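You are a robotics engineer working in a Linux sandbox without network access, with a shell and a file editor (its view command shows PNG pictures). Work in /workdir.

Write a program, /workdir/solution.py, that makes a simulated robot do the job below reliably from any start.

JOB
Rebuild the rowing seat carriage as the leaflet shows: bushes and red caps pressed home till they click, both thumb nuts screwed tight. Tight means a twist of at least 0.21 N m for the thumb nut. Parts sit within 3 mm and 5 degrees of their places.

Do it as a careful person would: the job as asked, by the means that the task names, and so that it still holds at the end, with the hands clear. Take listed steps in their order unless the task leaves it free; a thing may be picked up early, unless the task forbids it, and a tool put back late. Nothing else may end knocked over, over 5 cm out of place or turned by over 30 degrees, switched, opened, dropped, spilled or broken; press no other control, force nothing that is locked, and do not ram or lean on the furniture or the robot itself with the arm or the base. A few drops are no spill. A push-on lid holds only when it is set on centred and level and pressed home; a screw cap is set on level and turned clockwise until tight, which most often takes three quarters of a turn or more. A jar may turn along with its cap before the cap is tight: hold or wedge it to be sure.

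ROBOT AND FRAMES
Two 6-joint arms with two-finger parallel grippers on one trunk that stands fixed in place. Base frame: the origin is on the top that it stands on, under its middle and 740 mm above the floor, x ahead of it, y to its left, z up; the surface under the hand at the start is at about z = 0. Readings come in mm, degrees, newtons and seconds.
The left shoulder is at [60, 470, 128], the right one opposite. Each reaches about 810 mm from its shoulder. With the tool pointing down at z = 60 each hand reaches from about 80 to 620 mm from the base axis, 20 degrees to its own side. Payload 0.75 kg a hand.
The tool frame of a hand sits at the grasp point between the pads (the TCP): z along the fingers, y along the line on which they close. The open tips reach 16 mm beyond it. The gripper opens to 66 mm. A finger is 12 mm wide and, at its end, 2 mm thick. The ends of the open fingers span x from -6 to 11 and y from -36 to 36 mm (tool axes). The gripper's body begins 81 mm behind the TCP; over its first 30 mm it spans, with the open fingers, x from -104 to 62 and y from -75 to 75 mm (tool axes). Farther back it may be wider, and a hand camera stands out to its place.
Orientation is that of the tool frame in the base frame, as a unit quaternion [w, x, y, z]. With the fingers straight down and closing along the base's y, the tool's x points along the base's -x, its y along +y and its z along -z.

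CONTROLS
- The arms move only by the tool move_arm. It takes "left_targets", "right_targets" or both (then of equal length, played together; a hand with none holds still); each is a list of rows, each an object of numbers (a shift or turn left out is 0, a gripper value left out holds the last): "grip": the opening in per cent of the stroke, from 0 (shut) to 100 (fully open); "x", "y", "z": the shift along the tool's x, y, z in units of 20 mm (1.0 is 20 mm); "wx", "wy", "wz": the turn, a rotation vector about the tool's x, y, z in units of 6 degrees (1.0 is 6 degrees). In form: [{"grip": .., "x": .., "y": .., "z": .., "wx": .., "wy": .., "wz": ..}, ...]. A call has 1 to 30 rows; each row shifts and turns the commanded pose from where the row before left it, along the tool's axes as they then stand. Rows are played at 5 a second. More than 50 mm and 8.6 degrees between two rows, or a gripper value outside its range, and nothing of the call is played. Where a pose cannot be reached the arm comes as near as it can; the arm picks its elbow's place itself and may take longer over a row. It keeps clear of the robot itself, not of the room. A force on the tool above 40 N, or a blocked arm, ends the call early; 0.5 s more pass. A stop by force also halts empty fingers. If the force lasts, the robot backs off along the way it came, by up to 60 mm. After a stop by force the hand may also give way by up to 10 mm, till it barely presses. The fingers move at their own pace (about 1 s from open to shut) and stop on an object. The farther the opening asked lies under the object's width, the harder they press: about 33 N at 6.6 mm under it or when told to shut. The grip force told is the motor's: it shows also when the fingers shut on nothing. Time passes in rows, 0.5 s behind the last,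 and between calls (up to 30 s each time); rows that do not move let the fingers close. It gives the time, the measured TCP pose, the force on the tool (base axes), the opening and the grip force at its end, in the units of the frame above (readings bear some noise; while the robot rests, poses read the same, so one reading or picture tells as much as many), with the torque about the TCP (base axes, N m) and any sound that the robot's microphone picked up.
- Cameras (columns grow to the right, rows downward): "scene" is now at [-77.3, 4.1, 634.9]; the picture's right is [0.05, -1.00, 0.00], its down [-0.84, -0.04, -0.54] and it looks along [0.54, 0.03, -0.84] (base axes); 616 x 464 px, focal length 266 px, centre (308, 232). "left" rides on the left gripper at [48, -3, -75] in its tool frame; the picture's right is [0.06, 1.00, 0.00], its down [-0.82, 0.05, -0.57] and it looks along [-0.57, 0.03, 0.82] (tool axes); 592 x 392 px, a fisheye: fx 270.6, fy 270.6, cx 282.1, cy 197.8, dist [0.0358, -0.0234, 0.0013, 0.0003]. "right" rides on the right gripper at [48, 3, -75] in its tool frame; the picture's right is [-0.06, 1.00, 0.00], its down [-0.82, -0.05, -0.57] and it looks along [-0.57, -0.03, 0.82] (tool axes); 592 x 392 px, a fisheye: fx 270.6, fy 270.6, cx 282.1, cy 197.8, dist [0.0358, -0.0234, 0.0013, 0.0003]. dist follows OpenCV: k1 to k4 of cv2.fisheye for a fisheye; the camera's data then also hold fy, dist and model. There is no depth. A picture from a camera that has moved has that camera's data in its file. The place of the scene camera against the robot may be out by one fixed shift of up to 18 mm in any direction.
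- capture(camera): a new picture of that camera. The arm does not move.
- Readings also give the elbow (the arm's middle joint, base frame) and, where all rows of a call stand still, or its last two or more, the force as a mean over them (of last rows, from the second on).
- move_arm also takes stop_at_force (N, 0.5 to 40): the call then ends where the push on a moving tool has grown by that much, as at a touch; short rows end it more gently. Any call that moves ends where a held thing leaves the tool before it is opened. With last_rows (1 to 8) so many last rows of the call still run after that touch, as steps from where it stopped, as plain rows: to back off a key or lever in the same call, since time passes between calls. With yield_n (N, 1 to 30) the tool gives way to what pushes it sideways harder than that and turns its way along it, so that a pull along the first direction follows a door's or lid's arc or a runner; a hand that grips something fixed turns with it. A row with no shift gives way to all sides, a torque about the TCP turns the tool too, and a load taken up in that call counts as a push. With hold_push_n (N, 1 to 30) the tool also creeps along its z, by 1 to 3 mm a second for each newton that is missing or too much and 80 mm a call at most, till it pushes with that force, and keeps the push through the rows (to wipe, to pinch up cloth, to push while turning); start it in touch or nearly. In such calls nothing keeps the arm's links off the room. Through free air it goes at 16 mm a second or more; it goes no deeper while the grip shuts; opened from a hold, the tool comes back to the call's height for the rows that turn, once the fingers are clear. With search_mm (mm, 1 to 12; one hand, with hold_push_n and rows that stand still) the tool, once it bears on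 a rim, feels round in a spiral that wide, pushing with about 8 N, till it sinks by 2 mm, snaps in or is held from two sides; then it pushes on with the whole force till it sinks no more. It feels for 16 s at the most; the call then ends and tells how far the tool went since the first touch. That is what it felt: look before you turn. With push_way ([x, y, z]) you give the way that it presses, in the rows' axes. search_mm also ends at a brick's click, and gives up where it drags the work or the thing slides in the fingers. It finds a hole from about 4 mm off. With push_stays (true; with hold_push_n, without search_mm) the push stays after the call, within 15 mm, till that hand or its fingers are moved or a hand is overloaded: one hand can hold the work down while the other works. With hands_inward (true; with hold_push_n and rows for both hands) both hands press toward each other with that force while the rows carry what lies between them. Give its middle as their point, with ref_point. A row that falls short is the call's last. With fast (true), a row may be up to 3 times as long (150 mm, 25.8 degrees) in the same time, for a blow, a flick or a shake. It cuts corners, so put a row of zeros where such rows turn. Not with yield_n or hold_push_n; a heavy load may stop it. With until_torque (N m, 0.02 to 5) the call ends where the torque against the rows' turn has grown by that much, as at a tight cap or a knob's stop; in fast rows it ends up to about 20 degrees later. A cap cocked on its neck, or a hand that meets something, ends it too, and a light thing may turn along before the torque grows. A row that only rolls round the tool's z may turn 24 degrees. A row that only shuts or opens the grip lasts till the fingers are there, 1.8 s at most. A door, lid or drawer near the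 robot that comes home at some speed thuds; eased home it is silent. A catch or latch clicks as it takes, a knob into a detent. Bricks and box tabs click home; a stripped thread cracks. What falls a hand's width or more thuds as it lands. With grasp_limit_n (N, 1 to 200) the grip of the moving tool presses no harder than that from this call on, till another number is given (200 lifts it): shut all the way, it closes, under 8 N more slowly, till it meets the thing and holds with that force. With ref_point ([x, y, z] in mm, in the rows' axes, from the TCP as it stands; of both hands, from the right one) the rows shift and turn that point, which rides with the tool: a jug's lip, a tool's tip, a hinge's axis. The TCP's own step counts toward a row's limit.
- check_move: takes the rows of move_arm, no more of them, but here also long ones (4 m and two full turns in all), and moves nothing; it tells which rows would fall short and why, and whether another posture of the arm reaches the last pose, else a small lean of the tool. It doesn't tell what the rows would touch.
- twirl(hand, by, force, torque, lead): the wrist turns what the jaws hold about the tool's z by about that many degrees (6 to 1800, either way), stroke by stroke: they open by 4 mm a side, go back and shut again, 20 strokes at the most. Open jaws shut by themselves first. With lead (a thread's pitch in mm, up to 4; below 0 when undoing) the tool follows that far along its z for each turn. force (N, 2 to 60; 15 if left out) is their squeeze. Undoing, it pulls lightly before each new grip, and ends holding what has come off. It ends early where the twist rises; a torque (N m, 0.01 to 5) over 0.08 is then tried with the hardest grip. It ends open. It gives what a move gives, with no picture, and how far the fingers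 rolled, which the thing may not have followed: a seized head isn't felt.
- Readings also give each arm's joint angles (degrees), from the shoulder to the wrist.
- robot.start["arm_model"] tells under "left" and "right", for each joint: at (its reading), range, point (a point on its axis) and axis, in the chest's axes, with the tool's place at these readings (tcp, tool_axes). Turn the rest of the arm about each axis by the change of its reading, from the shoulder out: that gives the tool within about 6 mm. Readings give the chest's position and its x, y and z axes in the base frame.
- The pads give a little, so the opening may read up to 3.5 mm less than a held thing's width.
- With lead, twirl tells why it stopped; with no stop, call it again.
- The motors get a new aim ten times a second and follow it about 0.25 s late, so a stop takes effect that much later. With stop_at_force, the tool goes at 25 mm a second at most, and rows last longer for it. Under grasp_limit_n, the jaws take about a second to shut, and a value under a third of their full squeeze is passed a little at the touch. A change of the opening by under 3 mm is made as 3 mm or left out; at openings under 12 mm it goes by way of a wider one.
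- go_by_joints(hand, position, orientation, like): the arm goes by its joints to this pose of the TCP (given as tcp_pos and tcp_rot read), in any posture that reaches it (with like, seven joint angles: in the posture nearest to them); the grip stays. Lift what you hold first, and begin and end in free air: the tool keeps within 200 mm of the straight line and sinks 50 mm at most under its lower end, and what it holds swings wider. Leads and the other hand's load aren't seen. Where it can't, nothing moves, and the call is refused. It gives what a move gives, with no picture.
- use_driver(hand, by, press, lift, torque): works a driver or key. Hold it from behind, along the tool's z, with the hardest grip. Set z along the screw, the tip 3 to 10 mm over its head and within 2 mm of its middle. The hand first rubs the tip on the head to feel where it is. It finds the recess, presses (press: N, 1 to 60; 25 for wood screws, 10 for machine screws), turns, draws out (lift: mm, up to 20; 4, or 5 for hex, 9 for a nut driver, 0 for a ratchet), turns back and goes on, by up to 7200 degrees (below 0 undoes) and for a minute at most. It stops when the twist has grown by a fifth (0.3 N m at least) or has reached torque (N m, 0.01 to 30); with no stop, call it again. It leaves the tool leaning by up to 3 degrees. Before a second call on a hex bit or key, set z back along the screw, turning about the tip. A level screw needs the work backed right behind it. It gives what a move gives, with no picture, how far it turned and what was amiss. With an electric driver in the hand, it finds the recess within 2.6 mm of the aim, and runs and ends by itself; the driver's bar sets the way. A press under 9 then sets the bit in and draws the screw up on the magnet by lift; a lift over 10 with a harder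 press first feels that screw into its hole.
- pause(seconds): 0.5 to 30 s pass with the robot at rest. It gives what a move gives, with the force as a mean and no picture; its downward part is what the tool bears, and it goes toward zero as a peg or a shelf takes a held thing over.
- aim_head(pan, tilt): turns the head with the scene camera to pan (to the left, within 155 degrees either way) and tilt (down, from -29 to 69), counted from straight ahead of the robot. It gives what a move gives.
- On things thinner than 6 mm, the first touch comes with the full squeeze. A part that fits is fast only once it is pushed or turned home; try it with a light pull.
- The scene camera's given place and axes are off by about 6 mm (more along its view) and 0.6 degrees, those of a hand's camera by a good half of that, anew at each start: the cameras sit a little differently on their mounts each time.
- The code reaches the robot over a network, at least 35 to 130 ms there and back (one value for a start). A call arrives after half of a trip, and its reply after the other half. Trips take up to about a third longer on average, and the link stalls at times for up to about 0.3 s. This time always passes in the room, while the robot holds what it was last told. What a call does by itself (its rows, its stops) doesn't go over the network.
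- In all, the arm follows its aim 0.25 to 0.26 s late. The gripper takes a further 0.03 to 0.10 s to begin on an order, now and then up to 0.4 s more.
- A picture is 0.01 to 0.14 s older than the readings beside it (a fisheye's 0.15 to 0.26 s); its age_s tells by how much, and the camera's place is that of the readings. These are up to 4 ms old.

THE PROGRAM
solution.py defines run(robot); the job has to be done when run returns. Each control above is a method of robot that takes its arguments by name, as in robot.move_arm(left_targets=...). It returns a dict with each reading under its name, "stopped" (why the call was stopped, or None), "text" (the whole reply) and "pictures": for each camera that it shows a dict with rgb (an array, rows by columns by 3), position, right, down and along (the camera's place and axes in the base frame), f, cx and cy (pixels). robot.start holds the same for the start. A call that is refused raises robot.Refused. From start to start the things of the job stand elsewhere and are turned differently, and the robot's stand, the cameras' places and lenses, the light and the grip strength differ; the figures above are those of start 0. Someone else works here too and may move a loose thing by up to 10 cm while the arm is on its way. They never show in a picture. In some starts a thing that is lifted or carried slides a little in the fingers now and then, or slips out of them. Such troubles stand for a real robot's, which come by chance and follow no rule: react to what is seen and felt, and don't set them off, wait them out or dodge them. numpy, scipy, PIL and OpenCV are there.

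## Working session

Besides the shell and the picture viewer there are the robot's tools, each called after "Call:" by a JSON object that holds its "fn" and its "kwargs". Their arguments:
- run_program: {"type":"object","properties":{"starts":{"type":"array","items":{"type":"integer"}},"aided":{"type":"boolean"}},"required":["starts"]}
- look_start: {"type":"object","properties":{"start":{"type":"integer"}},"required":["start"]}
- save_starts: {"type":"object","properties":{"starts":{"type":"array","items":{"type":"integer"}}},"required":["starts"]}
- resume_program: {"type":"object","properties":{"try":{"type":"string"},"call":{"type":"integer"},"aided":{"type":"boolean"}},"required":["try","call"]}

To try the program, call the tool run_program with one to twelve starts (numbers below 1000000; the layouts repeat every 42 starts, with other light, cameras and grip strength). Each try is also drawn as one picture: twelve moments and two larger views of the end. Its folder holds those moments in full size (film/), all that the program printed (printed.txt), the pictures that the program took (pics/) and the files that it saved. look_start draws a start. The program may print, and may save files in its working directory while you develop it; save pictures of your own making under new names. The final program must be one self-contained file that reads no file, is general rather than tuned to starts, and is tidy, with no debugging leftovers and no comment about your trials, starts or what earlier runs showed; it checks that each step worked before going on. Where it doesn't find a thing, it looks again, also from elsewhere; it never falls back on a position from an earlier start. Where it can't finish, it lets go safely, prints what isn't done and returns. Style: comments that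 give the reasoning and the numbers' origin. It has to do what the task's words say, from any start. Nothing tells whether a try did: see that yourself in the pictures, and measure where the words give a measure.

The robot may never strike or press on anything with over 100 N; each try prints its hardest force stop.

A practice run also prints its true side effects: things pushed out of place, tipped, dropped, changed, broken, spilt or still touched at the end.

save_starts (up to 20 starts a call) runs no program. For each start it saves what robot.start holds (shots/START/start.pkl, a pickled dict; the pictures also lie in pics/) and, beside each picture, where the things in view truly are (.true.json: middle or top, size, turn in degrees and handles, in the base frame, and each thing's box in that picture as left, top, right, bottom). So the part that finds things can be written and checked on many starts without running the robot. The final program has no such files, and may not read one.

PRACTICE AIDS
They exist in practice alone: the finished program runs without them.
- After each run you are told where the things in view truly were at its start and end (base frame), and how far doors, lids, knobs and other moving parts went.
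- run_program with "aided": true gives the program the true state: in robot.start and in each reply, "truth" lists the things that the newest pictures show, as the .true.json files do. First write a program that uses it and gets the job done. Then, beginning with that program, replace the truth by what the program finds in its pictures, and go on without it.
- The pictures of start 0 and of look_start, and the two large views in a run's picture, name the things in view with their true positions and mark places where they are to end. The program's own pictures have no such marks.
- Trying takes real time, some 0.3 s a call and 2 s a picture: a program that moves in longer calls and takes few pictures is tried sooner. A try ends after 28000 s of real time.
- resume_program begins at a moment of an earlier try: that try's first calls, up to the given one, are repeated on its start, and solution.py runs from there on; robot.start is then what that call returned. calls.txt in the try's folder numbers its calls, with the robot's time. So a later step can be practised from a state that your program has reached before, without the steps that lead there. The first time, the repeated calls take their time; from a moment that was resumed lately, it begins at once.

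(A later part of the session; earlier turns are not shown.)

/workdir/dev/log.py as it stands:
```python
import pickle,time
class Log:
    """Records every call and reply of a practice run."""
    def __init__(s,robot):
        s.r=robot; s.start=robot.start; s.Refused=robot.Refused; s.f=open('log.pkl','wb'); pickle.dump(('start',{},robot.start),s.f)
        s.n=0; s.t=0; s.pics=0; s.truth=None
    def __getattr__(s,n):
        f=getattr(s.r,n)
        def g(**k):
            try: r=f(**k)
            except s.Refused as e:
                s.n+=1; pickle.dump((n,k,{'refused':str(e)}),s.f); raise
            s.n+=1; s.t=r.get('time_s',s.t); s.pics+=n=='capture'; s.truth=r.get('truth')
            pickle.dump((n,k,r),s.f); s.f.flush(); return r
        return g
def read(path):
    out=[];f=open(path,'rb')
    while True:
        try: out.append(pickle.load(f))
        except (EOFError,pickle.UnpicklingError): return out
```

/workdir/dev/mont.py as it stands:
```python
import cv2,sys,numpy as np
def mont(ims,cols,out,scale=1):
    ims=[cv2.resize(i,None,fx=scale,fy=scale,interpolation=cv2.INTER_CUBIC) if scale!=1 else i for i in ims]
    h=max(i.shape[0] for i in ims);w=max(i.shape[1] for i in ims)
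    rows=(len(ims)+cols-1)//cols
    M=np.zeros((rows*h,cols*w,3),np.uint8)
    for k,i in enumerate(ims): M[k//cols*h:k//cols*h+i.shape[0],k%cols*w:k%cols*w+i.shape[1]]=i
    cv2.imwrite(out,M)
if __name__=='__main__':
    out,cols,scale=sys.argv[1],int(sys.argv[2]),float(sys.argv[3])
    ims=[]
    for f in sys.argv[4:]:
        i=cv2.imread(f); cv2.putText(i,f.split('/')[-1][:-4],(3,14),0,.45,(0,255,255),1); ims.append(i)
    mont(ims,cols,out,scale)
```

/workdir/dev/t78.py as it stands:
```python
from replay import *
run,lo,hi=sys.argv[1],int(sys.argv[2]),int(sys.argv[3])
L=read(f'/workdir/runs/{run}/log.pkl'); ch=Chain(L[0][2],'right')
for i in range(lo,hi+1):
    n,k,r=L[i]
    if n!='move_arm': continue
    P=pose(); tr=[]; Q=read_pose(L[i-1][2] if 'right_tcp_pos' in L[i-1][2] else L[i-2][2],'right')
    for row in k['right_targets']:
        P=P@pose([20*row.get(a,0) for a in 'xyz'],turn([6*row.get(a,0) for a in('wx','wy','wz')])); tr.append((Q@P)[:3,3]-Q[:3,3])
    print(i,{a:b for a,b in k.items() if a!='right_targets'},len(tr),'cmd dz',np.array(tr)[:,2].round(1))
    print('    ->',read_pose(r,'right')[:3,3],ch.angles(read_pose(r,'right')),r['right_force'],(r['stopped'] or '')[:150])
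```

```bash
cd /workdir; cat src/30_arm.py
```

```text
# ------------------------------------------------------------------ the gripper

STROKE = 66.0
TIP = 16.4      # the fingertips' reach beyond the TCP
PAD_X = 2.5     # the middle of a fingertip's width, along the tool's x

# Sections through a finger, measured in the hand cameras' pictures: z, the span in x,
# and how far its inner and outer face lie outside half the opening.
FINGER = np.array([[TIP, -2, 8, 0, 2.5], [-25, -17, 18, 4, 20], [-44, -25, 26, 6, 27],
                   [-58, -27, 25, 7, 28], [-81, -22, 22, 7, 28]])


def finger_corners(width, side):
    return np.array([[x, side * (width / 2 + y), z]
                     for z, *spans in FINGER for x in spans[:2] for y in spans[2:]])


@cache
def gripper_points(width):
    """Points on the fingers and the gripper's body, dense enough that no pin fits between them."""
    points = []
    for z in np.arange(TIP, -81, -7.5):
        x0, x1, inner, outer = (np.interp(-z, -FINGER[:, 0], FINGER[:, column]) for column in range(1, 5))
        points += [[x, side * (width / 2 + y), z] for side in (-1, 1)
                   for x in np.linspace(x0, x1, int((x1 - x0) / 13) + 2)
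                   for y in np.linspace(inner, outer, int((outer - inner) / 13) + 2)]
    # The rail, the two cameras and the wrist.
    for xs, ys, zs in (((-22, 0, 22), np.linspace(-75, 75, 7), (-81, -111)), ((38, 62), (-15, 15), (-68, -100)),
                       ((-104, -80, -55), (-35, 0, 35), (-92, -135)), ((-40, 40), (-40, 40), (-160, -220))):
        points += [[x, y, z] for x in xs for y in ys for z in zs]
    return np.array(points, float)


def leaning(yaw, tilt=0.0):
    """Tool axes for fingers that point down, tilted toward the heading yaw, and close across it."""
    return turn(Z * yaw) @ turn(Y * (180 - tilt))


def finger_edges(width):
    """The sharp edges of both fingers that stand out against the table in the hand's camera."""
    edges = []
    for side in (-1, 1):
        near, far, root, back, knuckle = (
            [x, side * (width / 2 + y), z] for x, y, z in
            [(7.69, -0.1, 16.44), (-1.94, -0.14, 16.44), (-24.95, 6.27, -46.7),
             (7.69, 2.32, 16.44), (14.81, 17.33, -18.8)])
        edges += [straight(near, far, -side * Y, 1.8), straight(far, root, -side * Y),
                  straight(back, knuckle, X + side * Y, 2.8)]
    return joined(edges)


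def nominal_mount(hand):
    """Pose of a hand's camera in the tool frame: the stated one, with its usual decimals."""
    side = 1 if hand == "right" else -1
    axes = np.array([[-0.0597 * side, 0.9982, -0.0002 * side], [-0.8168, -0.0489 * side, -0.5748],
                     [-0.5738, -0.0342 * side, 0.8183]]).T
    return pose([48, 2.9 * side, -74.7], Rotation.from_matrix(axes).as_matrix())


# ------------------------------------------------------------------ the arms

def read_pose(reading, hand):
    w, x, y, z = reading[hand + "_tcp_rot"]
    return pose(reading[hand + "_tcp_pos"], Rotation.from_quat([x, y, z, w]).as_matrix())


class Chain:
    """Kinematics of one arm, elbow up.

    Its angles: azimuth, the upper arm's lean from the vertical, elbow, forearm
    roll, wrist pitch, tool roll.
    """

    NEAR = 90.0     # the wrist keeps this far from the shoulder's upright axis, where the azimuth would flip

    def __init__(self, start, hand):
        model = {key: np.array(value, float) for key, value in start["arm_model"][hand].items()}
        real = model["range"][:, 1] > model["range"][:, 0]
        points, axes = model["point"][real] + start["chest position"], model["axis"][real]
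        tcp = model["tcp"] + start["chest position"]
        self.shoulder = points[1]
        self.upper, self.fore, self.hand = length(np.diff([*points[[1, 2, 4]], tcp], axis=0))
        angles = self.angles(pose(tcp, model["tool_axes"].T))
        across = turn(Z * angles[0]) @ Y
        own_axes = [Z, across, across, points[4] - points[2], across, tcp - points[4]]
        signs = np.sign((axes * own_axes).sum(1))
        ends = angles[:, None] + signs[:, None] * (model["range"][real] - model["at"][real, None])
        self.low, self.high = ends.min(1), ends.max(1)
        # Stay clear of the stretched elbow and the straight wrist, where small moves need large turns,
        # and leave the tool some roll for corrections.
        self.low[2], self.low[4] = 17, 12
        self.low[5], self.high[5] = -166, 166

    def links(self, angles):
        """The elbow's and the wrist's place, and the tool's axes."""
        forearm = turn(Z * angles[0]) @ turn(Y * (angles[1] + angles[2]))
        elbow = self.shoulder + self.upper * (forearm @ turn(-Y * angles[2]))[:, 2]
        return (elbow, elbow + self.fore * forearm[:, 2],
                forearm @ turn(Z * angles[3]) @ turn(Y * angles[4]) @ turn(Z * angles[5]))

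    def pose(self, angles):
        _, wrist, axes = self.links(angles)
        return pose(wrist + self.hand * axes[:, 2], axes)

    def angles(self, tool):
        """The angles for a pose; out of reach, the arm is stretched toward it."""
        wrist = tool[:3, 3] - self.hand * tool[:3, 2] - self.shoulder
        cosine = (wrist @ wrist - self.upper ** 2 - self.fore ** 2) / (2 * self.upper * self.fore)
        elbow = np.arccos(np.clip(cosine, -1, 1))
        lean = (np.arctan2(length(wrist[:2]), wrist[2])
                - np.arctan2(self.fore * np.sin(elbow), self.upper + self.fore * np.cos(elbow)))
        azimuth, lean, elbow = heading(wrist), np.degrees(lean), np.degrees(elbow)
        rest = (turn(Z * azimuth) @ turn(Y * (lean + elbow))).T @ tool[:3, :3]
        return np.array([azimuth, lean, elbow, heading(rest[:2, 2]), off_upright(rest[:, 2]),
                         heading([-rest[2, 0], rest[2, 1]])])

    def drawn_in(self, tool):
        """The level shift along the arm that brings a pose within reach."""
        wrist = tool[:3, 3] - self.hand * tool[:3, 2] - self.shoulder
        reach = (self.upper + self.fore) * np.cos(np.radians(self.low[2] / 2 + 1.5))
        out = length(wrist[:2])
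        return unit(wrist * [1, 1, 0]) * (np.clip(out, self.NEAR + 15, np.sqrt(max(reach ** 2 - wrist[2] ** 2, 4e4))) - out)

    def slack(self, angles):
        """The least distance of any joint from the end of its range, with 4 mm of the wrist's way as a degree."""
        out = np.sin(np.radians(np.cumsum(angles[1:3]))) @ [self.upper, self.fore]
        return min(*(angles - self.low), *(self.high - angles), (out - self.NEAR) / 4)

    def levers(self, angles):
        """The tool's level distance from the shoulder and the elbow, in 500 and 300 mm."""
        upper, fore, hand = np.sin(np.radians(np.cumsum(angles[[1, 2, 4]]))) * [self.upper, self.fore, self.hand]
        return np.array([(upper + fore + hand) / 500, (fore + hand) / 300])


class Belief:
    """One Gaussian belief about the frame's place and about the errors of arms and cameras."""

    # The spread of each quantity before anything is seen, from the robot's description.
    SHARED = {"frame": [30, 30, 8], "scene": [9, 9, 11, 0.6, 0.6, 0.6]}
    PER_ARM = {"joints": [1.5, 2, 2, 2.5, 2.5, 2.5], "base": [3, 3, 3, 0.2, 0.2, 0], "sag": [0.5, 0.5],
               "play": [0.1] * 6, "mount": [2.7, 2.1, 3.5, 0.3, 0.3, 0.3], "drift": [0.6] * 3 + [0.2] * 3}

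    def __init__(self):
        spreads = dict(self.SHARED)
        spreads.update({(hand, name): spread for hand in ("left", "right") for name, spread in self.PER_ARM.items()})
        ends = np.cumsum([len(spread) for spread in spreads.values()])
        self.at = {key: slice(end - len(spread), end) for (key, spread), end in zip(spreads.items(), ends)}
        self.spread = np.concatenate(list(spreads.values())).astype(float)
        self.mean, self.cov = np.zeros(ends[-1]), np.diag(self.spread ** 2)

    def forget(self, key, kept):
        """Let a quantity fade back toward its prior."""
        at = self.at[key]
        self.mean[at] *= kept
        self.cov[at] *= kept
        self.cov[:, at] *= kept
        self.cov[at, at] += np.diag((1 - kept ** 2) * self.spread[at] ** 2)

    def loosen(self, key, spread):
        self.cov[self.at[key], self.at[key]] += np.diag(np.square(spread))

    def frame(self, state=None):
        x, y, yaw = (self.mean if state is None else state)[self.at["frame"]]
        return pose([x, y, 0], turn(Z * yaw))


class Arm:
    """One arm: where its tool truly is, and how to bring it somewhere despite sag and friction."""

    # A joint comes to rest short of its command by about this much friction, and gravity
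    # adds this much at the shoulder and the elbow for each unit of Chain.levers.
    FRICTION = np.array([0.3, 0.72, 0.45, 0.16, 0.09, 0.25])
    SAG = np.array([1.3, 0.48])
    LEAST = np.array([0.04, 0.12, 0.04, 0.03, 0.03, 0.1])   # smaller moves of a joint are left out
    LEAN = 1.3          # how far the tool may lean so that a large joint need not move

    def __init__(self, robot, hand, belief):
        self.robot, self.hand, self.belief = robot, hand, belief
        self.chain, self.mount0 = Chain(robot.start, hand), nominal_mount(hand)
        self.stated_mount = invert(read_pose(robot.start, hand)) @ View(robot.start["pictures"][hand]).pose
        self.reading = robot.start
        self.clicked = False                    # whether a click was heard since this was last cleared
        self.angles = self.chain.angles(read_pose(robot.start, hand))
        self.command = read_pose(robot.start, hand)     # the commanded pose, which rows are relative to,
        self.sure = False                               # and whether it is known exactly
        self.way = np.zeros(6)                  # the way in which each joint moved last
        # Each joint's lag as (offset, friction), refined from where its moves end.
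        self.lag = np.c_[np.zeros(6), self.FRICTION]
        self.lag_cov = np.array([np.diag([0.15 ** 2, (0.3 * band) ** 2]) for band in self.FRICTION])
        self.bias = np.zeros((2, 6))            # what is left of the lag in the present posture, for either way
        self.barred = []                        # tool poses at which the robot would not go on
        self.load = None                        # the Part in the fingers, in the tool's axes

    @property
    def width(self):
        return self.reading[self.hand + "_width"]

    @property
    def twist(self):
        """The torque with which the tool turns its load clockwise."""
        return -read_pose(self.reading, self.hand)[:3, 2] @ self.reading[self.hand + "_torque"]

    @property
    def focus(self):
        """The point of the tool that has to be exact: the held part's underside, or else the fingertips."""
        return TIP * Z if self.load is None else self.load.place[:3, 3]

    def tool(self, angles=None, state=None):
        """The tool's true pose when the joints read these angles."""
        angles = self.angles if angles is None else angles
        state = self.belief.mean if state is None else state
        joints, base, sag, play, drift = (state[self.belief.at[self.hand, name]]
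                                          for name in ("joints", "base", "sag", "play", "drift"))
        true = angles + joints + play * self.way
        true[1:3] += sag * self.chain.levers(angles)
        foot = pose(self.chain.shoulder)
        return nudge(nudge(foot, base) @ invert(foot) @ self.chain.pose(true), drift)

    def mount(self, state=None):
        return nudge(self.mount0, (self.belief.mean if state is None else state)[self.belief.at[self.hand, "mount"]])

    def camera(self, state=None):
        return self.tool(state=state) @ self.mount(state)

    def solve(self, goal, rounds=4):
        """The joint readings at which the tool truly has this pose."""
        angles = self.chain.angles(goal)
        for _ in range(rounds):
            angles = self.chain.angles(goal @ invert(self.tool(angles)) @ self.chain.pose(angles))
        return angles

    def note(self, reading):
        angles = self.chain.angles(read_pose(reading, self.hand))
        change = angles - self.angles
        # What the model leaves unexplained changes over some 20 degrees of the large joints.
        self.belief.forget((self.hand, "drift"), 0.97 * np.exp(-length(change / [20, 20, 20, 40, 40, 90])))
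        self.reading, self.angles = reading, angles
        self.clicked |= bool(re.search(r"heard:.*(snap|click)", reading["text"]))

    def dragging(self, angles):
        """The way and strength of each joint's friction. The shoulder's grows with its load."""
        return self.way * [1, self.chain.levers(angles)[0], 1, 1, 1, 1]

    def trailing(self, angles):
        """How far the joints come to rest beyond their commands."""
        lag = np.where(self.way > 0, *self.bias) + self.lag[:, 0] - self.dragging(angles) * self.lag[:, 1]
        lag[1:3] += self.SAG * self.chain.levers(angles) * (1 if self.load is None else self.load.kind.burden)
        return lag

    def jump(self, angles):
        """Go by the joints, which also makes the commanded pose known."""
        self.way = np.where(abs(angles - self.angles) > 0.7, np.sign(angles - self.angles), 0)
        self.bias[:] = 0
        goal = self.chain.pose(angles - self.trailing(angles))
        x, y, z, w = Rotation.from_matrix(goal[:3, :3]).as_quat()
        try:
            self.note(self.robot.go_by_joints(hand=self.hand, position=goal[:3, 3].tolist(), orientation=[w, x, y, z],
                                              like=list(self.reading[self.hand + "_joint angles"])))
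            self.command, self.sure = goal, not self.reading["stopped"]
        except self.robot.Refused:
            say("   jump refused", angles)  #DEV
            self.sure = False

    def lose_command(self):
        """After a stop or a push of its own, the robot commands about what holds the arm where it is."""
        self.way, self.bias = np.zeros(6), np.zeros((2, 6))
        self.command, self.sure = self.chain.pose(self.angles - self.trailing(self.angles)), False

    def rows_to(self, goal):
        """Rows that take the command to this pose; a row may hold 50 mm and 8.6 degrees."""
        step = step_to(goal, self.command)
        count = int(max(length(step[:3]) / 49, length(step[3:]) / 8.4)) + 1
        rows = []
        for _ in range(count):
            own = (step.reshape(2, 3) / count) @ self.command[:3, :3] / [[20], [6]]
            rows.append(dict(zip(("x", "y", "z", "wx", "wy", "wz"), own.ravel().tolist())))
            self.command = nudge(self.command, step / count)
        return rows

    def play(self, rows, **options):
        """Send rows, 30 at a time; True if all were played."""
        for first in range(0, len(rows), 30):
            self.note(self.robot.move_arm(**{self.hand + "_targets": rows[first:first + 30]}, **options))
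            if "out of reach" in self.reading["text"]:
                self.lose_command()
                # A single row is the last of its call anyway.
                if len(rows) > 1:
                    self.barred.append(self.tool())
                    raise Trouble("the arm is in its own way")
            if self.reading["stopped"] or "hold_push_n" in options:
                self.lose_command()
            if self.reading["stopped"]:
                return False
        return True

    def follow(self, path, opening=None, **options):
        """Move the joints through these readings, one a row, and let them settle. True if nothing stopped them."""
        rows, line, at = [], [self.command], self.angles
        aim = self.chain.angles(self.command)
        for angles in path:
            moves = abs(angles - at) > self.LEAST
            self.way, at = np.where(moves, np.sign(angles - at), self.way), np.where(moves, angles, at)
            aim = np.where(moves, at - self.trailing(at), aim)
            rows += self.rows_to(self.chain.pose(aim))
            line += [nudge(line[-1], t * step_to(self.command, line[-1])) for t in np.linspace(0.2, 1, 5)]
        rows.append({})
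        if opening is not None:
            rows[0]["grip"] = float(np.clip(100 * opening / STROKE, 0, 100))
        way = self.way
        played = self.play(rows, **options)
        if not played and "row's line" in self.reading["stopped"]:
            # After a touch the command goes back along its line until the tool barely presses.
            self.way = way
            barely = self.chain.pose(self.angles - self.trailing(self.angles))
            self.command = min(line, key=lambda command: length(command[:3, 3] - barely[:3, 3]))
        return played

    def learn_lag(self, before, wanted):
        """Kalman update of each joint's lag from where it came to rest after a clear move through free air."""
        for joint in np.flatnonzero(((wanted - before) * self.way > 1) & (wanted[2] > 35)):
            effect = np.array([1, -self.dragging(wanted)[joint]])
            gain = self.lag_cov[joint] @ effect
            gain /= effect @ gain + (0.1 + 0.25 * self.FRICTION[joint]) ** 2
            self.lag[joint] += gain * np.clip(self.angles[joint] - wanted[joint], -0.5, 0.5)
            self.lag_cov[joint] += 0.02 ** 2 * np.diag([1, 0.2]) - np.outer(gain, effect @ self.lag_cov[joint])

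    def swing(self, stations, **options):
        """Move through joint readings, evenly in between, with a soft start and stop."""
        stations = np.array([self.angles, *stations])
        self.bias[:] = 0
        cost = [0.0]
        for a, b in zip(stations, stations[1:]):
            shift = length(np.diff([self.chain.pose(a + t * (b - a))[:3, 3] for t in (0, 0.5, 1)], axis=0)).sum()
            spin = length(step_to(self.chain.pose(b), self.chain.pose(a))[3:])
            cost.append(cost[-1] + max(shift / 40, spin / 7.5, abs(b - a).max() / 7.5, 1e-3))
        times = np.linspace(0, 1, int(cost[-1]) + 4)[1:]
        done = np.cumsum(np.minimum(np.minimum(np.arange(len(times)), np.arange(len(times))[::-1]) + 0.5, 2))
        path = np.array([np.interp(done / done[-1] * cost[-1], cost, joint) for joint in stations.T]).T
        played = self.follow(path, **options)
        if played and self.sure:
            self.learn_lag(path[-4:][0], path[-1])
        return played

    def spared(self, angles, last, leans):
        """Readings that put the focus where these do, but leave azimuth and elbow as they last were.

        The large joints stick and then slip by some millimetres; the wrist does not. It makes up for them
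        as long as that leans the tool by no more than the given degrees.
        """
        moves = slopes(lambda angles: self.chain.pose(angles) @ pose(self.focus), angles)
        kept, large, others = [0, 1, 2, 5], [0, 2], [1, 3, 4, 5]
        changes = np.eye(6)[:, large]
        changes[others] = -np.linalg.lstsq(moves[np.ix_(kept, others)], moves[np.ix_(kept, large)])[0]
        most = leans / np.maximum(length((moves[3:] @ changes).T), abs(changes).max(0) / 3)
        return angles + changes @ np.clip((last - angles)[large], -most, most)

    def slide(self, goal, pace=15.0, leans=(LEAN, LEAN), **options):
        """Move the tool straight to a true pose, at most pace mm a row. True if nothing stopped it."""
        here, path = self.tool(), [self.angles]
        step = step_to(goal, here)
        count = int(max(length(step[:3]) / pace, length(step[3:]) / 5)) + 2
        done = np.cumsum(np.r_[np.ones(count - 1), 0.4])
        for t in done / done[-1]:
            path.append(self.spared(self.solve(nudge(here, step * t)), path[-1], np.array(leans)))
        played = self.follow(path[1:], **options)
        if played:
            # What a large joint misses is mostly friction, and holds for that way alone. What the wrist
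            # misses is partly sag, and tells nothing when it may touch something.
            telling = np.array([self.way > 0, self.way < 0], float)
            telling[:, 3:] = np.maximum(telling[:, 3:], 0.4) * ("stop_at_force" not in options)
            moved = abs(path[-1] - path[0]) > self.LEAST
            self.bias += telling * moved * np.clip(0.7 * (self.angles - path[-1]), -1, 1)
        return played

    def roll(self, by, pace=24.0, **options):
        """Turn the last joint alone, by at most pace degrees a row. True if nothing stopped it."""
        count = int(abs(by) / pace) + 1
        self.command, self.way[5] = self.command @ pose(axes=turn(Z * by)), np.sign(by)
        return self.play([{"wz": by / count / 6}] * count, **options)

    def picture(self):
        """A view from this hand's camera, with the fingers marked as hiding the room."""
        view = View(self.robot.capture(camera=self.hand)["pictures"][self.hand])
        # The arm creeps on a little after a move; the picture tells the readings that go with it.
        self.angles = self.chain.angles(view.pose @ invert(self.stated_mount))
        view.pose = self.camera()
        for side in (-1, 1):
            corners = finger_corners(self.width, side)[:-4]
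            between = (corners[:, None] + corners[None]) / 2
            pixels = view.pixels(carry(invert(self.mount()), between.reshape(-1, 3)))
            # The fingers' roots and the gripper's body fill the picture's lower corners.
            view.cover(np.vstack([pixels, view.centre + [side * 300, 200], [pixels[pixels[:, 1].argmax(), 0], 400]]))
        return view

    def find_fingers(self, picture):
        """Learn how the camera sits on the hand from the fingers in its picture."""
        view, edges, belief = View(picture), finger_edges(self.width), self.belief

        def place_of(state):
            return invert(self.mount(state))

        dark = -np.log(view.rgb.mean(-1) + 25)
        start = search_edges(view, edges, place_of, belief.mean, belief.cov, dark, (5, 4, 3, 2))
        fit = fit_edges(view, lambda _: edges, place_of, belief.mean, belief.cov, (4, 3, 2, 1.5), to_lighter, start)
        if fit.share > 0.6:
            belief.mean, belief.cov = fit.state, fit.cov
        return fit.share > 0.6
```

```bash
cd /workdir; ls runs | grep ^024; grep -n "" runs/024_start38/notes.txt | awk -F: '$0 ~ /\[(19[0-9]|2[0-2][0-9]) /' | cut -c1-330 | head -60; cat dev/pics.py
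```

```text
024_start25
024_start27
024_start32
024_start33
024_start34
024_start35
024_start36
024_start37
024_start38
024_start39
024_start40
024_start41
152:[190 p48 t326]    settle [-1.  -1.2 -0.6] [0.4 0.2 0.1]
153:[191 p48 t327]    settle [ 0.6  0.7 -0.9] [ 0.9 -0.2  0. ]
154:[192 p48 t330]    reach [ 0.8 -0.3  1.3] [ 1.7 -0.6 -0.5] [-0.6, -1.4, 9.5] 
155:[196 p48 t335]    settle [-0.5 -3.3 -3.1] [-0.6  0.1 -0.1]
156:[197 p48 t336]    settle [ 0.6  0.7 -2.8] [ 0.5 -0.2 -0.1]
157:[198 p48 t338]    settle [ 0.   1.  -2.9] [0.6 0.1 0.2]
158:[199 p48 t339]    settle [ 1.4  0.4 -3.2] [ 0.5 -0.3  0.2]
159:[200 p48 t340]    settle [-1.4 -0.4 -3.2] [ 0.2  0.5 -0.3]
160:[201 p48 t341]    settle [-0.1 -0.1 -2.7] [0.2 0.1 0.1]
161:[202 p48 t344]    reach [  0.1  -3.  -25.6] [-0.4  0.1  0.1] [-2.7, -7.7, 28.3]  heard: snap
162:[205 p49 t347]    check 0.68 [ 0.2 -0.7 -2.3  0.1 -0.  -0. ]
163:[205 p49 t347]    check 0.67 [ 0.3 -0.3 -1.6  0.  -0.  -0. ]
164:[205 p49 t347] STEP 5 bronze bush
165:[205 p49 t347] candidate bronze bush 7.77 left [592.8 169.5   8. ] [0. 0. 1.] 0.95 90.57 -24
166:[208 p50 t358]    sees
167:[208 p50 t358] candidate bronze bush 32.58 left [592.8 169.5   8. ] [0. 0. 1.] 0.95 90.57 -24
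168:[210 p51 t360]    sees
169:[210 p51 t360] candidate bronze bush 57.58 left [592.8 169.5   8. ] [0. 0. 1.] 0.95 90.57 -24
170:[212 p52 t362]    sees bronze bush [592.8 169.5   8. ] 0 0.95;
171:[214 p53 t366] loose side plate [ 440. -420.] 0 1.00; push cap [  69. -218.] 0 0.98; spacer sleeve [173. 178.] 0 0.97; thumb nut [ 215. -427.] 0 0.96; push cap [ 137. -178.] 0 0.96; bronze bush [588. 170.] 67 0.94; thumb nut [ 208. -269.] 0 0.93; spacer sleeve [ 420. -234.] 0 0.88; guide roller [318. 295.] 0 0.82; guide roll
172:[214 p53 t366] candidate bronze bush 78.37 left [321.8 363.2  11.1] [0.9 0.  0.4] 0.23 0.00 -40
173:[216 p54 t371]    sees bronze bush [292.  506.2  11.1] 67 0.37; bronze bush [588.  169.5  11.1] 67 0.94; bronze bush [321.8 363.2  11.1] 67 0.23; bronze bush [414.2 481.5  11.1] 67 0.22; bronze bush [441.5 513.5  11.1] 67 0.22;
174:[216 p54 t371] candidate bronze bush 78.59 left [414.2 481.5  11.1] [-0.8  0.5  0.4] 0.22 150.00 -40
175:[217 p55 t371]    sees bronze bush [292.  506.2  11.1] 67 0.36; bronze bush [588.  169.5  11.1] 67 0.94; bronze bush [321.8 363.2  11.1] 67 0.23; bronze bush [414.2 481.5  11.1] 67 0.22; bronze bush [441.5 513.5  11.1] 67 0.22;
176:[217 p55 t371] candidate bronze bush 78.62 left [441.5 513.5  11.1] [-0.8  0.5  0.4] 0.22 150.00 -40
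177:[218 p56 t371]    sees bronze bush [292.  507.   11.1] 67 0.36; bronze bush [588.  169.5  11.1] 67 0.94; bronze bush [321.8 363.2  11.1] 67 0.23; bronze bush [414.2 481.5  11.1] 67 0.22; bronze bush [441.5 513.5  11.1] 67 0.22;
178:[220 p57 t376] loose side plate [ 440. -420.] 0 1.00; push cap [  69. -218.] 0 0.98; spacer sleeve [173. 178.] 0 0.97; thumb nut [ 215. -427.] 0 0.96; push cap [ 137. -178.] 0 0.95; bronze bush [590. 170.] 0 0.95; thumb nut [ 208. -269.] 0 0.93; spacer sleeve [ 420. -234.] 0 0.88; guide roller [369. 167.] 0 0.81; guide rolle
179:[222 p58 t382]    sees bronze bush [590.5 169.8   8. ] 0 0.95; bronze bush [321.  363.2  11.1] 67 0.24; bronze bush [440.  512.   11.1] 67 0.22;
180:[224 p59 t388]    sees bronze bush [590.5 169.8   8. ] 0 0.95; bronze bush [321.  363.2  11.1] 67 0.24; bronze bush [440.  512.   11.1] 67 0.22;
181:[226 p60 t392]    sees bronze bush [590.5 169.8   8. ] 0 0.95; bronze bush [321.  363.2  11.1] 67 0.24; bronze bush [440.  512.   11.1] 67 0.22;
182:[228 p61 t394]    sees bronze bush [590.5 169.8   8. ] 0 0.95; bronze bush [321.  363.2  11.1] 67 0.24; bronze bush [440.  512.   11.1] 67 0.22;
import sys,cv2,glob,numpy as np
from mont import mont
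from log import read
ims=[]
for spec in sys.argv[3:]:
    run,ns=spec.split(':'); L=read(f'/workdir/runs/{run}/log.pkl')
    for n in ns.split(','):
        (c,p),=L[int(n)][2]['pictures'].items(); i=p['rgb'][:,:,::-1].copy()
        if c!='scene': i=i[::-1,::-1].copy()
        cv2.putText(i,run+' '+n,(3,14),0,.5,(0,255,255),1); ims.append(i)
mont(ims,int(sys.argv[1]),'/workdir/tmp/a.png',float(sys.argv[2]))
```

```bash
cd /workdir; cat src/20_view.py; cat src/10_base.py
```

```text
# ------------------------------------------------------------------ pictures

class View:
    """A picture, its lens, and the best known pose of the camera that took it."""

    def __init__(self, picture):
        self.rgb = picture["rgb"].astype(np.float32)
        axes = np.array([picture["right"], picture["down"], picture["along"]]).T
        self.pose = pose(picture["position"], Rotation.from_matrix(axes).as_matrix())
        self.focal = np.array([picture["f"], picture.get("fy", picture["f"])])
        self.centre = np.array([picture["cx"], picture["cy"]]) - 0.5
        self.dist = picture.get("dist")
        # Where the room is seen. A fisheye's picture ends 305 px from its middle.
        height, width = self.rgb.shape[:2]
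        self.usable = np.ones((height, width), np.float32)
        if self.dist is not None:
            rows, columns = np.mgrid[:height, :width]
            self.usable[np.hypot(columns - self.centre[0], rows - self.centre[1]) > 290] = 0

    def pixels(self, points):
        """Project points that are given in the camera's axes."""
        if self.dist is None:
            return points[..., :2] / np.maximum(points[..., 2:], 1) * self.focal + self.centre
        radius = length(points[..., :2]) + 1e-9
        angle = np.minimum(np.arctan2(radius, points[..., 2]), 1.6)
        return points[..., :2] * (angle * self._bend(angle) / radius)[..., None] * self.focal + self.centre

    def _bend(self, angle):
        square, (k1, k2, k3, k4) = angle * angle, self.dist
        return 1 + square * (k1 + square * (k2 + square * (k3 + square * k4)))

    def project(self, points):
        return self.pixels(carry(invert(self.pose), points))

    def rays(self, pixels):
        flat = (np.asarray(pixels, float) - self.centre) / self.focal
        radius = length(flat)[..., None] + 1e-9
        angle = np.arctan(radius) if self.dist is None else radius
        for _ in range(0 if self.dist is None else 6):
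            angle = radius / self._bend(angle)
        return np.concatenate([flat * np.sin(angle) / radius, np.cos(angle)], -1) @ self.pose[:3, :3].T

    def on_level(self, pixels, height):
        """Where the pixels' rays meet a level plane; far away if they never do."""
        rays, eye = self.rays(pixels), self.pose[:3, 3]
        return eye + rays * (max(eye[2] - height, 1) / np.maximum(-rays[..., 2:], 0.02))

    def cover(self, pixels, margin=3):
        """Mark the convex hull of these pixels as hidden."""
        hull = cv2.convexHull(np.clip(pixels, -3000, 3000).round().astype(np.int32))
        cv2.fillConvexPoly(self.usable, hull, 0)
        cv2.polylines(self.usable, [hull], True, 0, 2 * margin)

    def without(self, silhouettes):
        """A copy in which these hulls, too, are hidden."""
        view = copy(self)
        view.tones, view.table, view.usable = self.tones, self.table, self.usable.copy()
        for pixels in silhouettes:
            view.cover(pixels, 2)
        return view

    @cached_property
    def tones(self):
        """Redness, yellowness and lightness, as log ratios to the table nearby.

        The table is the light wood that fills most of each picture. Measuring
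        against it takes out the camera's colour cast and the patches of sun.
        """
        red, green, blue = cv2.split(np.log(cv2.GaussianBlur(self.rgb, (0, 0), 0.6) + 8))
        tones = np.dstack([red - green, green - blue, (red + green + blue) / 3])
        wood = (abs(tones[..., 0] - 0.12) < 0.17) & (abs(tones[..., 1] - 0.28) < 0.18) & (tones[..., 2] > 4.2)
        wood &= self.usable > 0
        usual = np.median(tones[wood], axis=0) if wood.sum() > 500 else np.array([0.12, 0.25, 5.0])
        table = (table_misfit(tones - usual) < 0.7) & (self.usable > 0)
        small = cv2.resize(np.dstack([(tones - usual) * table[..., None], table]).astype(np.float32),
                           None, fx=0.25, fy=0.25, interpolation=cv2.INTER_AREA)
        wide = cv2.GaussianBlur(small, (0, 0), 10)
        near = cv2.GaussianBlur(small, (0, 0), 2.5) + 0.1 * wide
        local = np.dstack([wide[..., :2] / (wide[..., 3:] + 0.02), near[..., 2] / (near[..., 3] + 0.002)])
        return (tones - usual - cv2.resize(local, tones.shape[1::-1])).astype(np.float32)

    @cached_property
    def table(self):
        """From 0 to 1, how much each pixel looks like the bare table."""
        return ramp(table_misfit(self.tones), 1.2, 0.8) * self.usable


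def table_misfit(tones):
    """Under 1 for the table's tones. Sunlight warms the wood as it lightens it, and shade cools it."""
    red, yellow, light = np.moveaxis(tones, -1, 0)
    sun = np.clip(light, -0.4, 0.6)
    red, yellow = (tone - np.clip(tone, np.minimum(0.1 * sun, 0), np.maximum(0.16 * sun, 0)) for tone in (red, yellow))
    return np.maximum.reduce([abs(red) / 0.08, abs(yellow) / 0.15, abs(red + yellow) / 0.16, abs(light) / 1.1])


def disc(radius):
    return cv2.getStructuringElement(cv2.MORPH_ELLIPSE, (2 * radius + 1,) * 2)


def sample(image, pixels):
    """Bilinear samples of an image; zero outside it."""
    flat = pixels.reshape(-1, 2).astype(np.float32)
    block = np.resize(flat, (len(flat) // 512 + 1, 512, 2))
    values = cv2.remap(image, block, None, cv2.INTER_LINEAR)
    return values.reshape((-1,) + image.shape[2:])[:len(flat)].reshape(pixels.shape[:-1] + image.shape[2:])


# ------------------------------------------------------------------ fitting edges

Edges = namedtuple("Edges", "points along outward")
Fit = namedtuple("Fit", "state cov share count")


def straight(start, end, outward, spacing=4.0, trim=2.0):
    """Points on a straight edge, short of its corners."""
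    start, end = np.array(start, float), np.array(end, float)
    span, along = length(end - start), unit(end - start)
    points = start + np.linspace(trim, span - trim, max(int(span / spacing), 3))[:, None] * along
    return Edges(points, np.tile(along, (len(points), 1)), np.tile(outward, (len(points), 1)).astype(float))


def joined(edges):
    return Edges(*map(np.concatenate, zip(*edges)))


def outline(view, place, edges):
    """Pixels and outward normals of edges whose owner has this pose in the camera."""
    pixels, ahead, outside = (view.pixels(carry(place, edges.points + 0.2 * way))
                              for way in (0, edges.along, edges.outward))
    normals = unit((ahead - pixels)[:, ::-1] * [1, -1])
    return pixels, normals * np.where(((outside - pixels) * normals).sum(1) < 0, -1, 1)[:, None]


def any_change(colours):
    """Strength of a colour step of either sign, along profiles sampled every half pixel."""
    return length(colours[:, 3:] - colours[:, :-3]) / np.sqrt(3)


def to_lighter(colours):
    light = colours.mean(-1)
    return light[:, 3:] - light[:, :-3]


def to_wood(colours):
    """A step from grey metal to wood: red less blue, scaled so that the metal reads zero."""
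    inside = colours[:, :3].mean(1) + 1
    warmth = colours[..., 0] - colours[..., 2] * np.median(inside[:, 0] / inside[:, 2])
    return warmth[:, 3:] - warmth[:, :-3]


def find_edges(view, pixels, normals, span, strength_of):
    """Offset of the clearest step within span pixels along each normal, if seen, and if clear."""
    offsets = np.arange(-span - 1.25, span + 1.3, 0.5)
    probes = pixels[:, None] + offsets[:, None] * normals[:, None]
    seen = sample(view.usable, probes).min(1) > 0.9
    if not seen.any():
        return np.zeros(len(pixels)), seen, seen
    strength = np.zeros((len(pixels), len(offsets) - 3))
    strength[seen] = strength_of(sample(view.rgb, probes[seen]))
    middles = offsets[3:] - 0.75
    before, here, after = strength[:, :-2], strength[:, 1:-1], strength[:, 2:]
    peaks = np.where((here >= before) & (here >= after), here, 0)
    best = np.arange(len(pixels)), (peaks * np.exp(-0.5 * (middles[1:-1] / span) ** 2)).argmax(1)
    bend = np.minimum(before[best] - 2 * here[best] + after[best], -1e-6)
    # The grain of the pictures makes steps of up to about 5 grey levels.
    return (middles[best[1] + 1] + 0.25 * np.clip((before[best] - after[best]) / bend, -1, 1),
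            seen, peaks[best] > 6)


def fit_edges(view, edges_of, place_of, mean, cov, spans, strength_of=any_change, state=None):
    """Kalman update of a state from the edges of a thing whose pose in the camera is place_of(state).

    The edges are sought within ever smaller spans. share is the part of the
    count of points in view that end up within 0.8 px of a clear edge.
    """
    state = mean if state is None else state
    for span in spans:
        place = place_of(state)
        edges = edges_of(place)
        pixels, normals = outline(view, place, edges)
        offsets, seen, clear = find_edges(view, pixels, normals, span, strength_of)
        if clear.sum() < 6:
            return Fit(mean, cov, 0.0, int(seen.sum()))
        moves = np.array([((view.pixels(carry(nudge(place, d), edges.points)) - pixels) * normals).sum(1) / 0.05
                          for d in 0.05 * np.eye(6)] + [np.ones(len(pixels))]).T
        # The seventh unknown: blur and shading make a whole outline look up to 0.25 px larger or smaller.
        chain = np.vstack([slopes(place_of, state), 0 * state])
        spread, back = chain @ cov @ chain.T + np.diag([0] * 6 + [0.25 ** 2]), chain @ (mean - state)
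        misses = offsets
        for _ in range(5):
            # Neighbouring points err alike, so all together count as 16 readings good to 0.25 px.
            weights = clear / (1 + (misses / (0.3 * span)) ** 2) ** 2 * min(16 / clear.sum(), 0.3) / 0.25 ** 2
            information = moves.T @ (moves * weights[:, None])
            blend = np.linalg.inv(np.eye(7) + information @ spread)
            pull = blend @ moves.T @ (weights * (offsets - moves @ back))
            misses = offsets - moves @ (back + spread @ pull)
        gain = cov @ chain.T
        state = mean + gain @ pull
    cov = cov - gain @ blend @ information @ gain.T
    return Fit(state, (cov + cov.T) / 2, (clear & (abs(misses) < 0.8)).sum() / seen.sum(), int(seen.sum()))


def search_edges(view, edges, place_of, mean, cov, inside, reaches=(7, 5, 3, 2)):
    """A start for fit_edges: the likely state in which the image 'inside' falls most across the edges."""
    random = np.random.default_rng(0)
    place, chain = place_of(mean), slopes(place_of, mean)
    spread = chain @ cov @ chain.T + 1e-6 * np.eye(6)
    edges = Edges(*(part[::max(len(part) // 60, 1)] for part in edges))
    best, scatter = np.zeros(6), 1.5 * spread
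    for reach in reaches:
        normals = outline(view, nudge(place, best), edges)[1]
        steps = np.vstack([best, random.multivariate_normal(best, scatter, 2500)])
        axes = Rotation.from_rotvec(steps[:, 3:], degrees=True).as_matrix() @ place[:3, :3]
        pixels = view.pixels(edges.points @ axes.transpose(0, 2, 1) + place[:3, 3] + steps[:, None, :3])
        soft = cv2.GaussianBlur(inside, (0, 0), 0.35 * reach)
        inner, outer = pixels - reach * normals, pixels + reach * normals
        score = ((sample(soft, inner) - sample(soft, outer))
                 * sample(view.usable, inner) * sample(view.usable, outer)).mean(1)
        good = steps[np.argsort(-score)[:15]]
        best, scatter = good[0], (good - good[0]).T @ (good - good[0]) / len(good) + 0.002 * spread
    return mean + cov @ chain.T @ np.linalg.solve(spread, best)
"""Rebuild the rowing seat carriage as its leaflet shows."""
import re
from collections import namedtuple
from contextlib import suppress
from copy import copy
from functools import cache, cached_property
from itertools import combinations, product, repeat

import cv2
import numpy as np
from scipy.spatial.transform import Rotation

X, Y, Z = np.eye(3)


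# ------------------------------------------------------------------ geometry
# Lengths are in mm and angles in degrees. A pose is a 4 x 4 matrix; a step is
# six numbers, a shift and a rotation vector, both in the parent's axes.

def turn(vector):
    return cv2.Rodrigues(np.radians(vector, dtype=float))[0]


def turn_of(axes):
    return np.degrees(cv2.Rodrigues(np.ascontiguousarray(axes))[0].ravel())


def pose(position=(0, 0, 0), axes=np.eye(3)):
    result = np.eye(4)
    result[:3, :3], result[:3, 3] = axes, position
    return result


def invert(place):
    return pose(-place[:3, 3] @ place[:3, :3], place[:3, :3].T)


def carry(place, points):
    return np.asarray(points, float) @ place[:3, :3].T + place[:3, 3]


def nudge(place, step):
    return pose(place[:3, 3] + step[:3], turn(step[3:]) @ place[:3, :3])


def shifted(place, shift):
    return pose(place[:3, 3] + shift, place[:3, :3])


def step_to(goal, place):
    return np.r_[goal[:3, 3] - place[:3, 3], turn_of(goal[:3, :3] @ place[:3, :3].T)]


def length(vector):
    return np.linalg.norm(vector, axis=-1)


def unit(vector):
    return vector / (length(vector)[..., None] + 1e-12)


def heading(vector):
    return np.degrees(np.arctan2(vector[1], vector[0]))


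def wrap(angle):
    return (angle + 180) % 360 - 180


def off_upright(axis):
    return np.degrees(np.arccos(np.clip(axis[2], -1, 1)))


def ramp(value, zero, one):
    return np.clip((value - zero) / (one - zero), 0, 1)


def spokes(count):
    """Level unit vectors, evenly spread round the circle."""
    angle = np.arange(count) * 2 * np.pi / count
    return np.c_[np.cos(angle), np.sin(angle), 0 * angle]


def slopes(place_of, state):
    """How the pose place_of(state) changes with each entry of the state."""
    here = place_of(state)
    return np.array([step_to(place_of(state + d), here) for d in 0.05 * np.eye(len(state))]).T / 0.05


class Trouble(Exception):
    """A step cannot be done as things stand."""
```

```bash
cd /workdir/dev; python3 t78.py 024_start38 204 216 | cut -c1-250; python3 pics.py 2 1 024_start38:208,212,214,216
```

```text
204 {} 1 cmd dz [0.]
    -> [281.2 -11.5 142.2] [ 63.25  41.6   51.27   2.55  85.32 153.08] [0.3, -0.1, -1.0] 
206 {} 24 cmd dz [  1.6  13.7  29.3  44.4  58.8  72.6  85.7  98.1 109.8 120.7 130.9 140.3 148.8 156.6 163.5 169.6 174.9 179.3 182.8 185.5 187.4 188.2 188.4 188.4]
    -> [ 232.4 -468.5  330.3] [  0.37 -20.11  87.6    0.12 112.39   0.41] [1.7, 0.4, 1.9] Traceback (most recent call last):
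  File "/workdir/dev/t78.py", line 8, in <module>
    for row in k['right_targets']:
               ~^^^^^^^^^^^^^^^^^
KeyError: 'right_targets'
```

View /workdir/tmp/a.png

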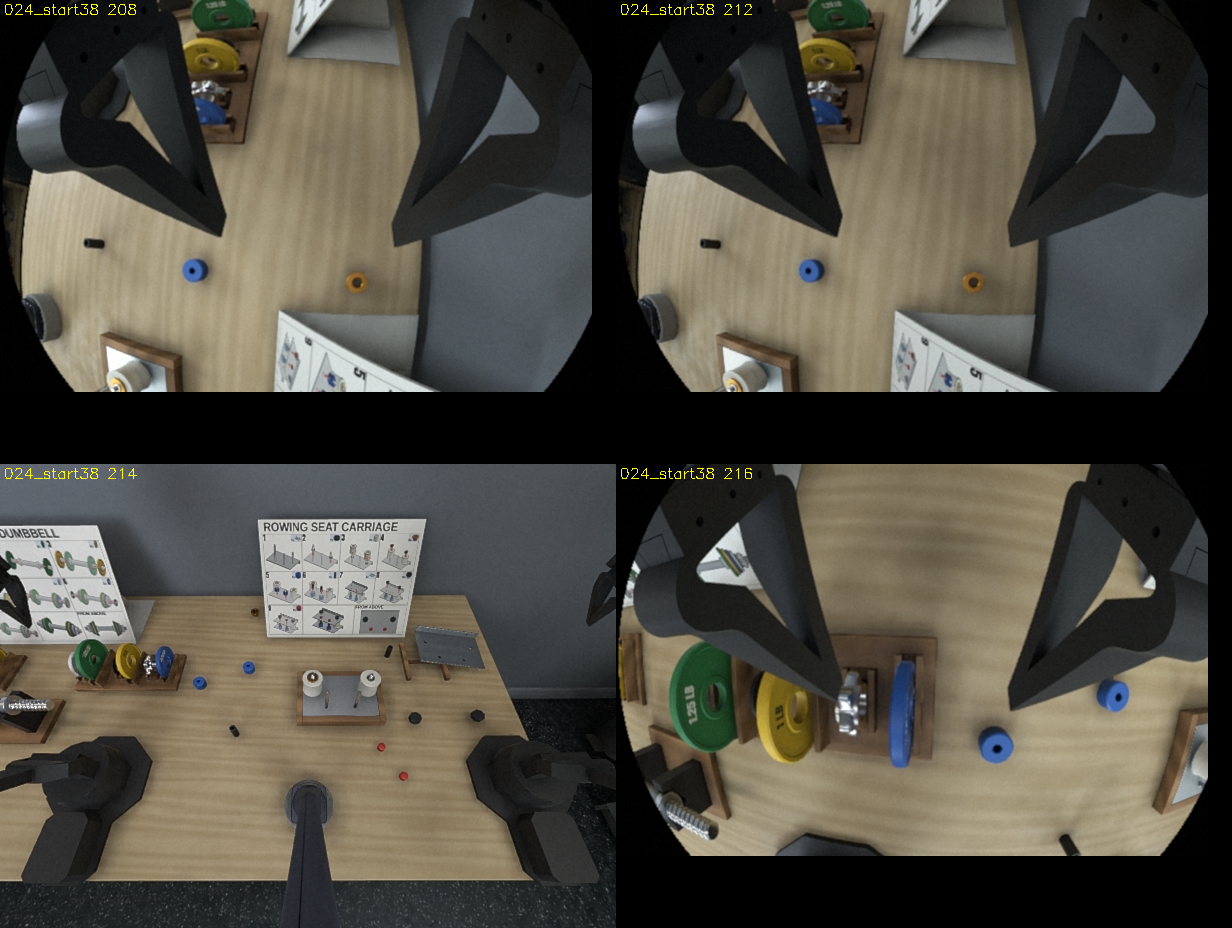

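```bash
cd /workdir/dev; cat replay.py; cat t60.py; cat devhead.py; cat t55.py
```

```text
import sys; sys.path.insert(0,'/workdir/dev')
from S import *; from log import read
np.set_printoptions(precision=2,suppress=True,linewidth=200)
def jac(ch,q):
    return np.array([step_to(ch.pose(q+d),ch.pose(q)) for d in .01*np.eye(6)]).T/.01
def torques(ch,q,r,h):
    J=jac(ch,q); return (J[:3].T@np.array(r[h+'_force'])/1000+np.radians(J[3:]).T@np.array(r[h+'_torque']))*57.296
def commands(L,h):
    """yield (index, name, args, reply, list of commanded poses)"""
    cmd=None
    for i,(n,k,r) in enumerate(L):
        path=[]
        if n=='go_by_joints' and k['hand']==h:
            w,x,y,z=k['orientation']; cmd=pose(k['position'],Rotation.from_quat([x,y,z,w]).as_matrix()); path=[cmd]
        elif n=='move_arm' and h+'_targets' in k and cmd is not None:
            for row in k[h+'_targets']:
                cmd=cmd@pose([20*row.get(a,0) for a in 'xyz'],turn([6*row.get(a,0) for a in('wx','wy','wz')])); path.append(cmd)
        if path: yield i,n,k,r,path
def crop(v,pix,size=360,gam=1,pts=(),pad=8):
    lo,hi=pix.min(0),pix.max(0); c=np.round((lo+hi)/2); s=int((hi-lo).max()/2+pad)
    im=cv2.getRectSubPix(v.rgb,(2*s+1,2*s+1),tuple(map(float,c)))
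    im=cv2.resize((255*(im[:,:,::-1]/255.)**gam).astype(np.uint8),(size,size),interpolation=cv2.INTER_CUBIC); k=size/(2*s+1)
    for u in pts: cv2.circle(im,tuple((((u-c+s+.5)*k-.5)*16).astype(int)),14,(0,255,0),-1,cv2.LINE_AA,4)
    return im[::-1,::-1].copy() if v.dist is not None else im
def hand_view(L,i,arms):
    """view of capture i with the given arms' beliefs"""
    h=L[i][1]['camera']; a=arms[h]; r=[x[2] for x in L[:i] if h+'_tcp_pos' in x[2]][-1]; a.note(r)
    class R:
        def capture(s,camera): return L[i][2]
    a.robot=R(); return a.picture()
def new_arms(L):
    class R: start=L[0][2]
    b=Belief(); arms={h:Arm(R,h,b) for h in('left','right')}
    for h,a in arms.items(): a.find_fingers(R.start['pictures'][h])
    return arms
class End(BaseException): pass
class Replay:
    """Gives the logged replies in order."""
    class Refused(Exception): pass
    def __init__(s,run,stop=10**9):
        import glob
        s.L=read(glob.glob(f'/workdir/runs/{run}/log.pkl')[0]); s.start=s.L[0][2]; s.n=0; s.stop=stop
    def __getattr__(s,n):
        def g(**k):
            s.n+=1
            if s.n>=len(s.L) or s.n>s.stop or s.L[s.n][0]!=n: s.n-=1; s.asked=n,k; raise End()
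            if 'refused' in s.L[s.n][2]: raise s.Refused(s.L[s.n][2]['refused'])
            return s.L[s.n][2]
        return g
def heightmap(room,marks=()):
    im=cv2.applyColorMap(np.clip(room.heights*255/300,0,255).astype(np.uint8),cv2.COLORMAP_TURBO); im=cv2.resize(im,None,fx=3,fy=3,interpolation=0)
    px=lambda p:tuple((((np.array(p[:2])-CORNER)/CELL+.5)*3)[::-1].astype(int).tolist())
    for pl,sh in room.things(): cv2.polylines(im,[cv2.convexHull(np.array([px(p) for p in carry(pl,sh.hull)]))],True,(255,255,255),1)
    for p in marks: cv2.circle(im,px(p),2,(0,255,0),-1)
    return im[::-1,::-1].copy()
from replay import *
import S; S.say=lambda *a:print(*a)
R=Replay('020_start14',int(sys.argv[1]))
try: run(R)
except End: print('end',R.n)
import sys,pickle,traceback; sys.path.insert(0,'/workdir/dev')
from log import Log
np.set_printoptions(precision=1,suppress=True,linewidth=220)
_notes=open('notes.txt','w'); _log=[None]
def say(*a):
    L=_log[0]
    print(f"[{L.n} p{L.pics} t{L.t:.0f}]",*[f"{x:.2f}" if isinstance(x,(float,np.floating)) else x for x in a],file=_notes,flush=True)
def logged(robot):
    _log[0]=Log(robot); return _log[0]
_kept=open('kept.pkl','wb')
def keep(tag,view,**k):
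    pickle.dump(dict(tag=tag,n=view.n,pose=view.pose,usable=np.packbits(view.usable>0),**k),_kept); _kept.flush()
_init=View.__init__
def _new(s,p): _init(s,p); s.n=_log[0].n
View.__init__=_new
def _plain(job):
    def parts(ps): return [(p.kind.name,p.place,p.score,p.close) for p in ps]
    r=job.room
    return dict(mean=job.belief.mean,cov=job.belief.cov,fitted=parts(r.fitted),loose=parts(r.loose),upset=[k.name for k in r.upset],heights=r.heights.astype(np.float16),top=r.top,
      hands=[dict({k:getattr(h,k) for k in('angles','command','sure','way','lag','lag_cov','bias')},reading={k:v for k,v in h.reading.items() if k not in('pictures','truth')}) for h in job.hands])
_cp=open('states.pkl','wb')
def checkpoint(job,done):
    pickle.dump((done,_log[0].n,_plain(job)),_cp); _cp.flush()
_run=run
def run(robot):
    try: _run(robot)
    except Exception: say(traceback.format_exc()); print('CRASH')
from replay import *
run,lo,hi=sys.argv[1],int(sys.argv[2]),int(sys.argv[3])
L=read(f'/workdir/runs/{run}/log.pkl')
for i in range(lo,hi+1):
    n,k,r=L[i]; h='left' if 'left_targets' in k or k.get('hand')=='left' or k.get('camera')=='left' else 'right'
    rows=k.get(h+'_targets',[])
    print(i,n,{a:b for a,b in k.items() if 'targets' not in a and a not in('like','orientation')},len(rows),np.array([[w.get(a,0)*s for a,s in zip(('x','y','z','wx','wy','wz'),(20,20,20,6,6,6))] for w in rows[:2]]).round(1).tolist())
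    if h+'_tcp_pos' in r: print('    ',r[h+'_tcp_pos'],r[h+'_joint angles'],r[h+'_force'],r[h+'_width'],(r['stopped'] or '')[:200],[l[:250] for l in r['text'].splitlines() if 'reach' in l or 'heard' in l])
```

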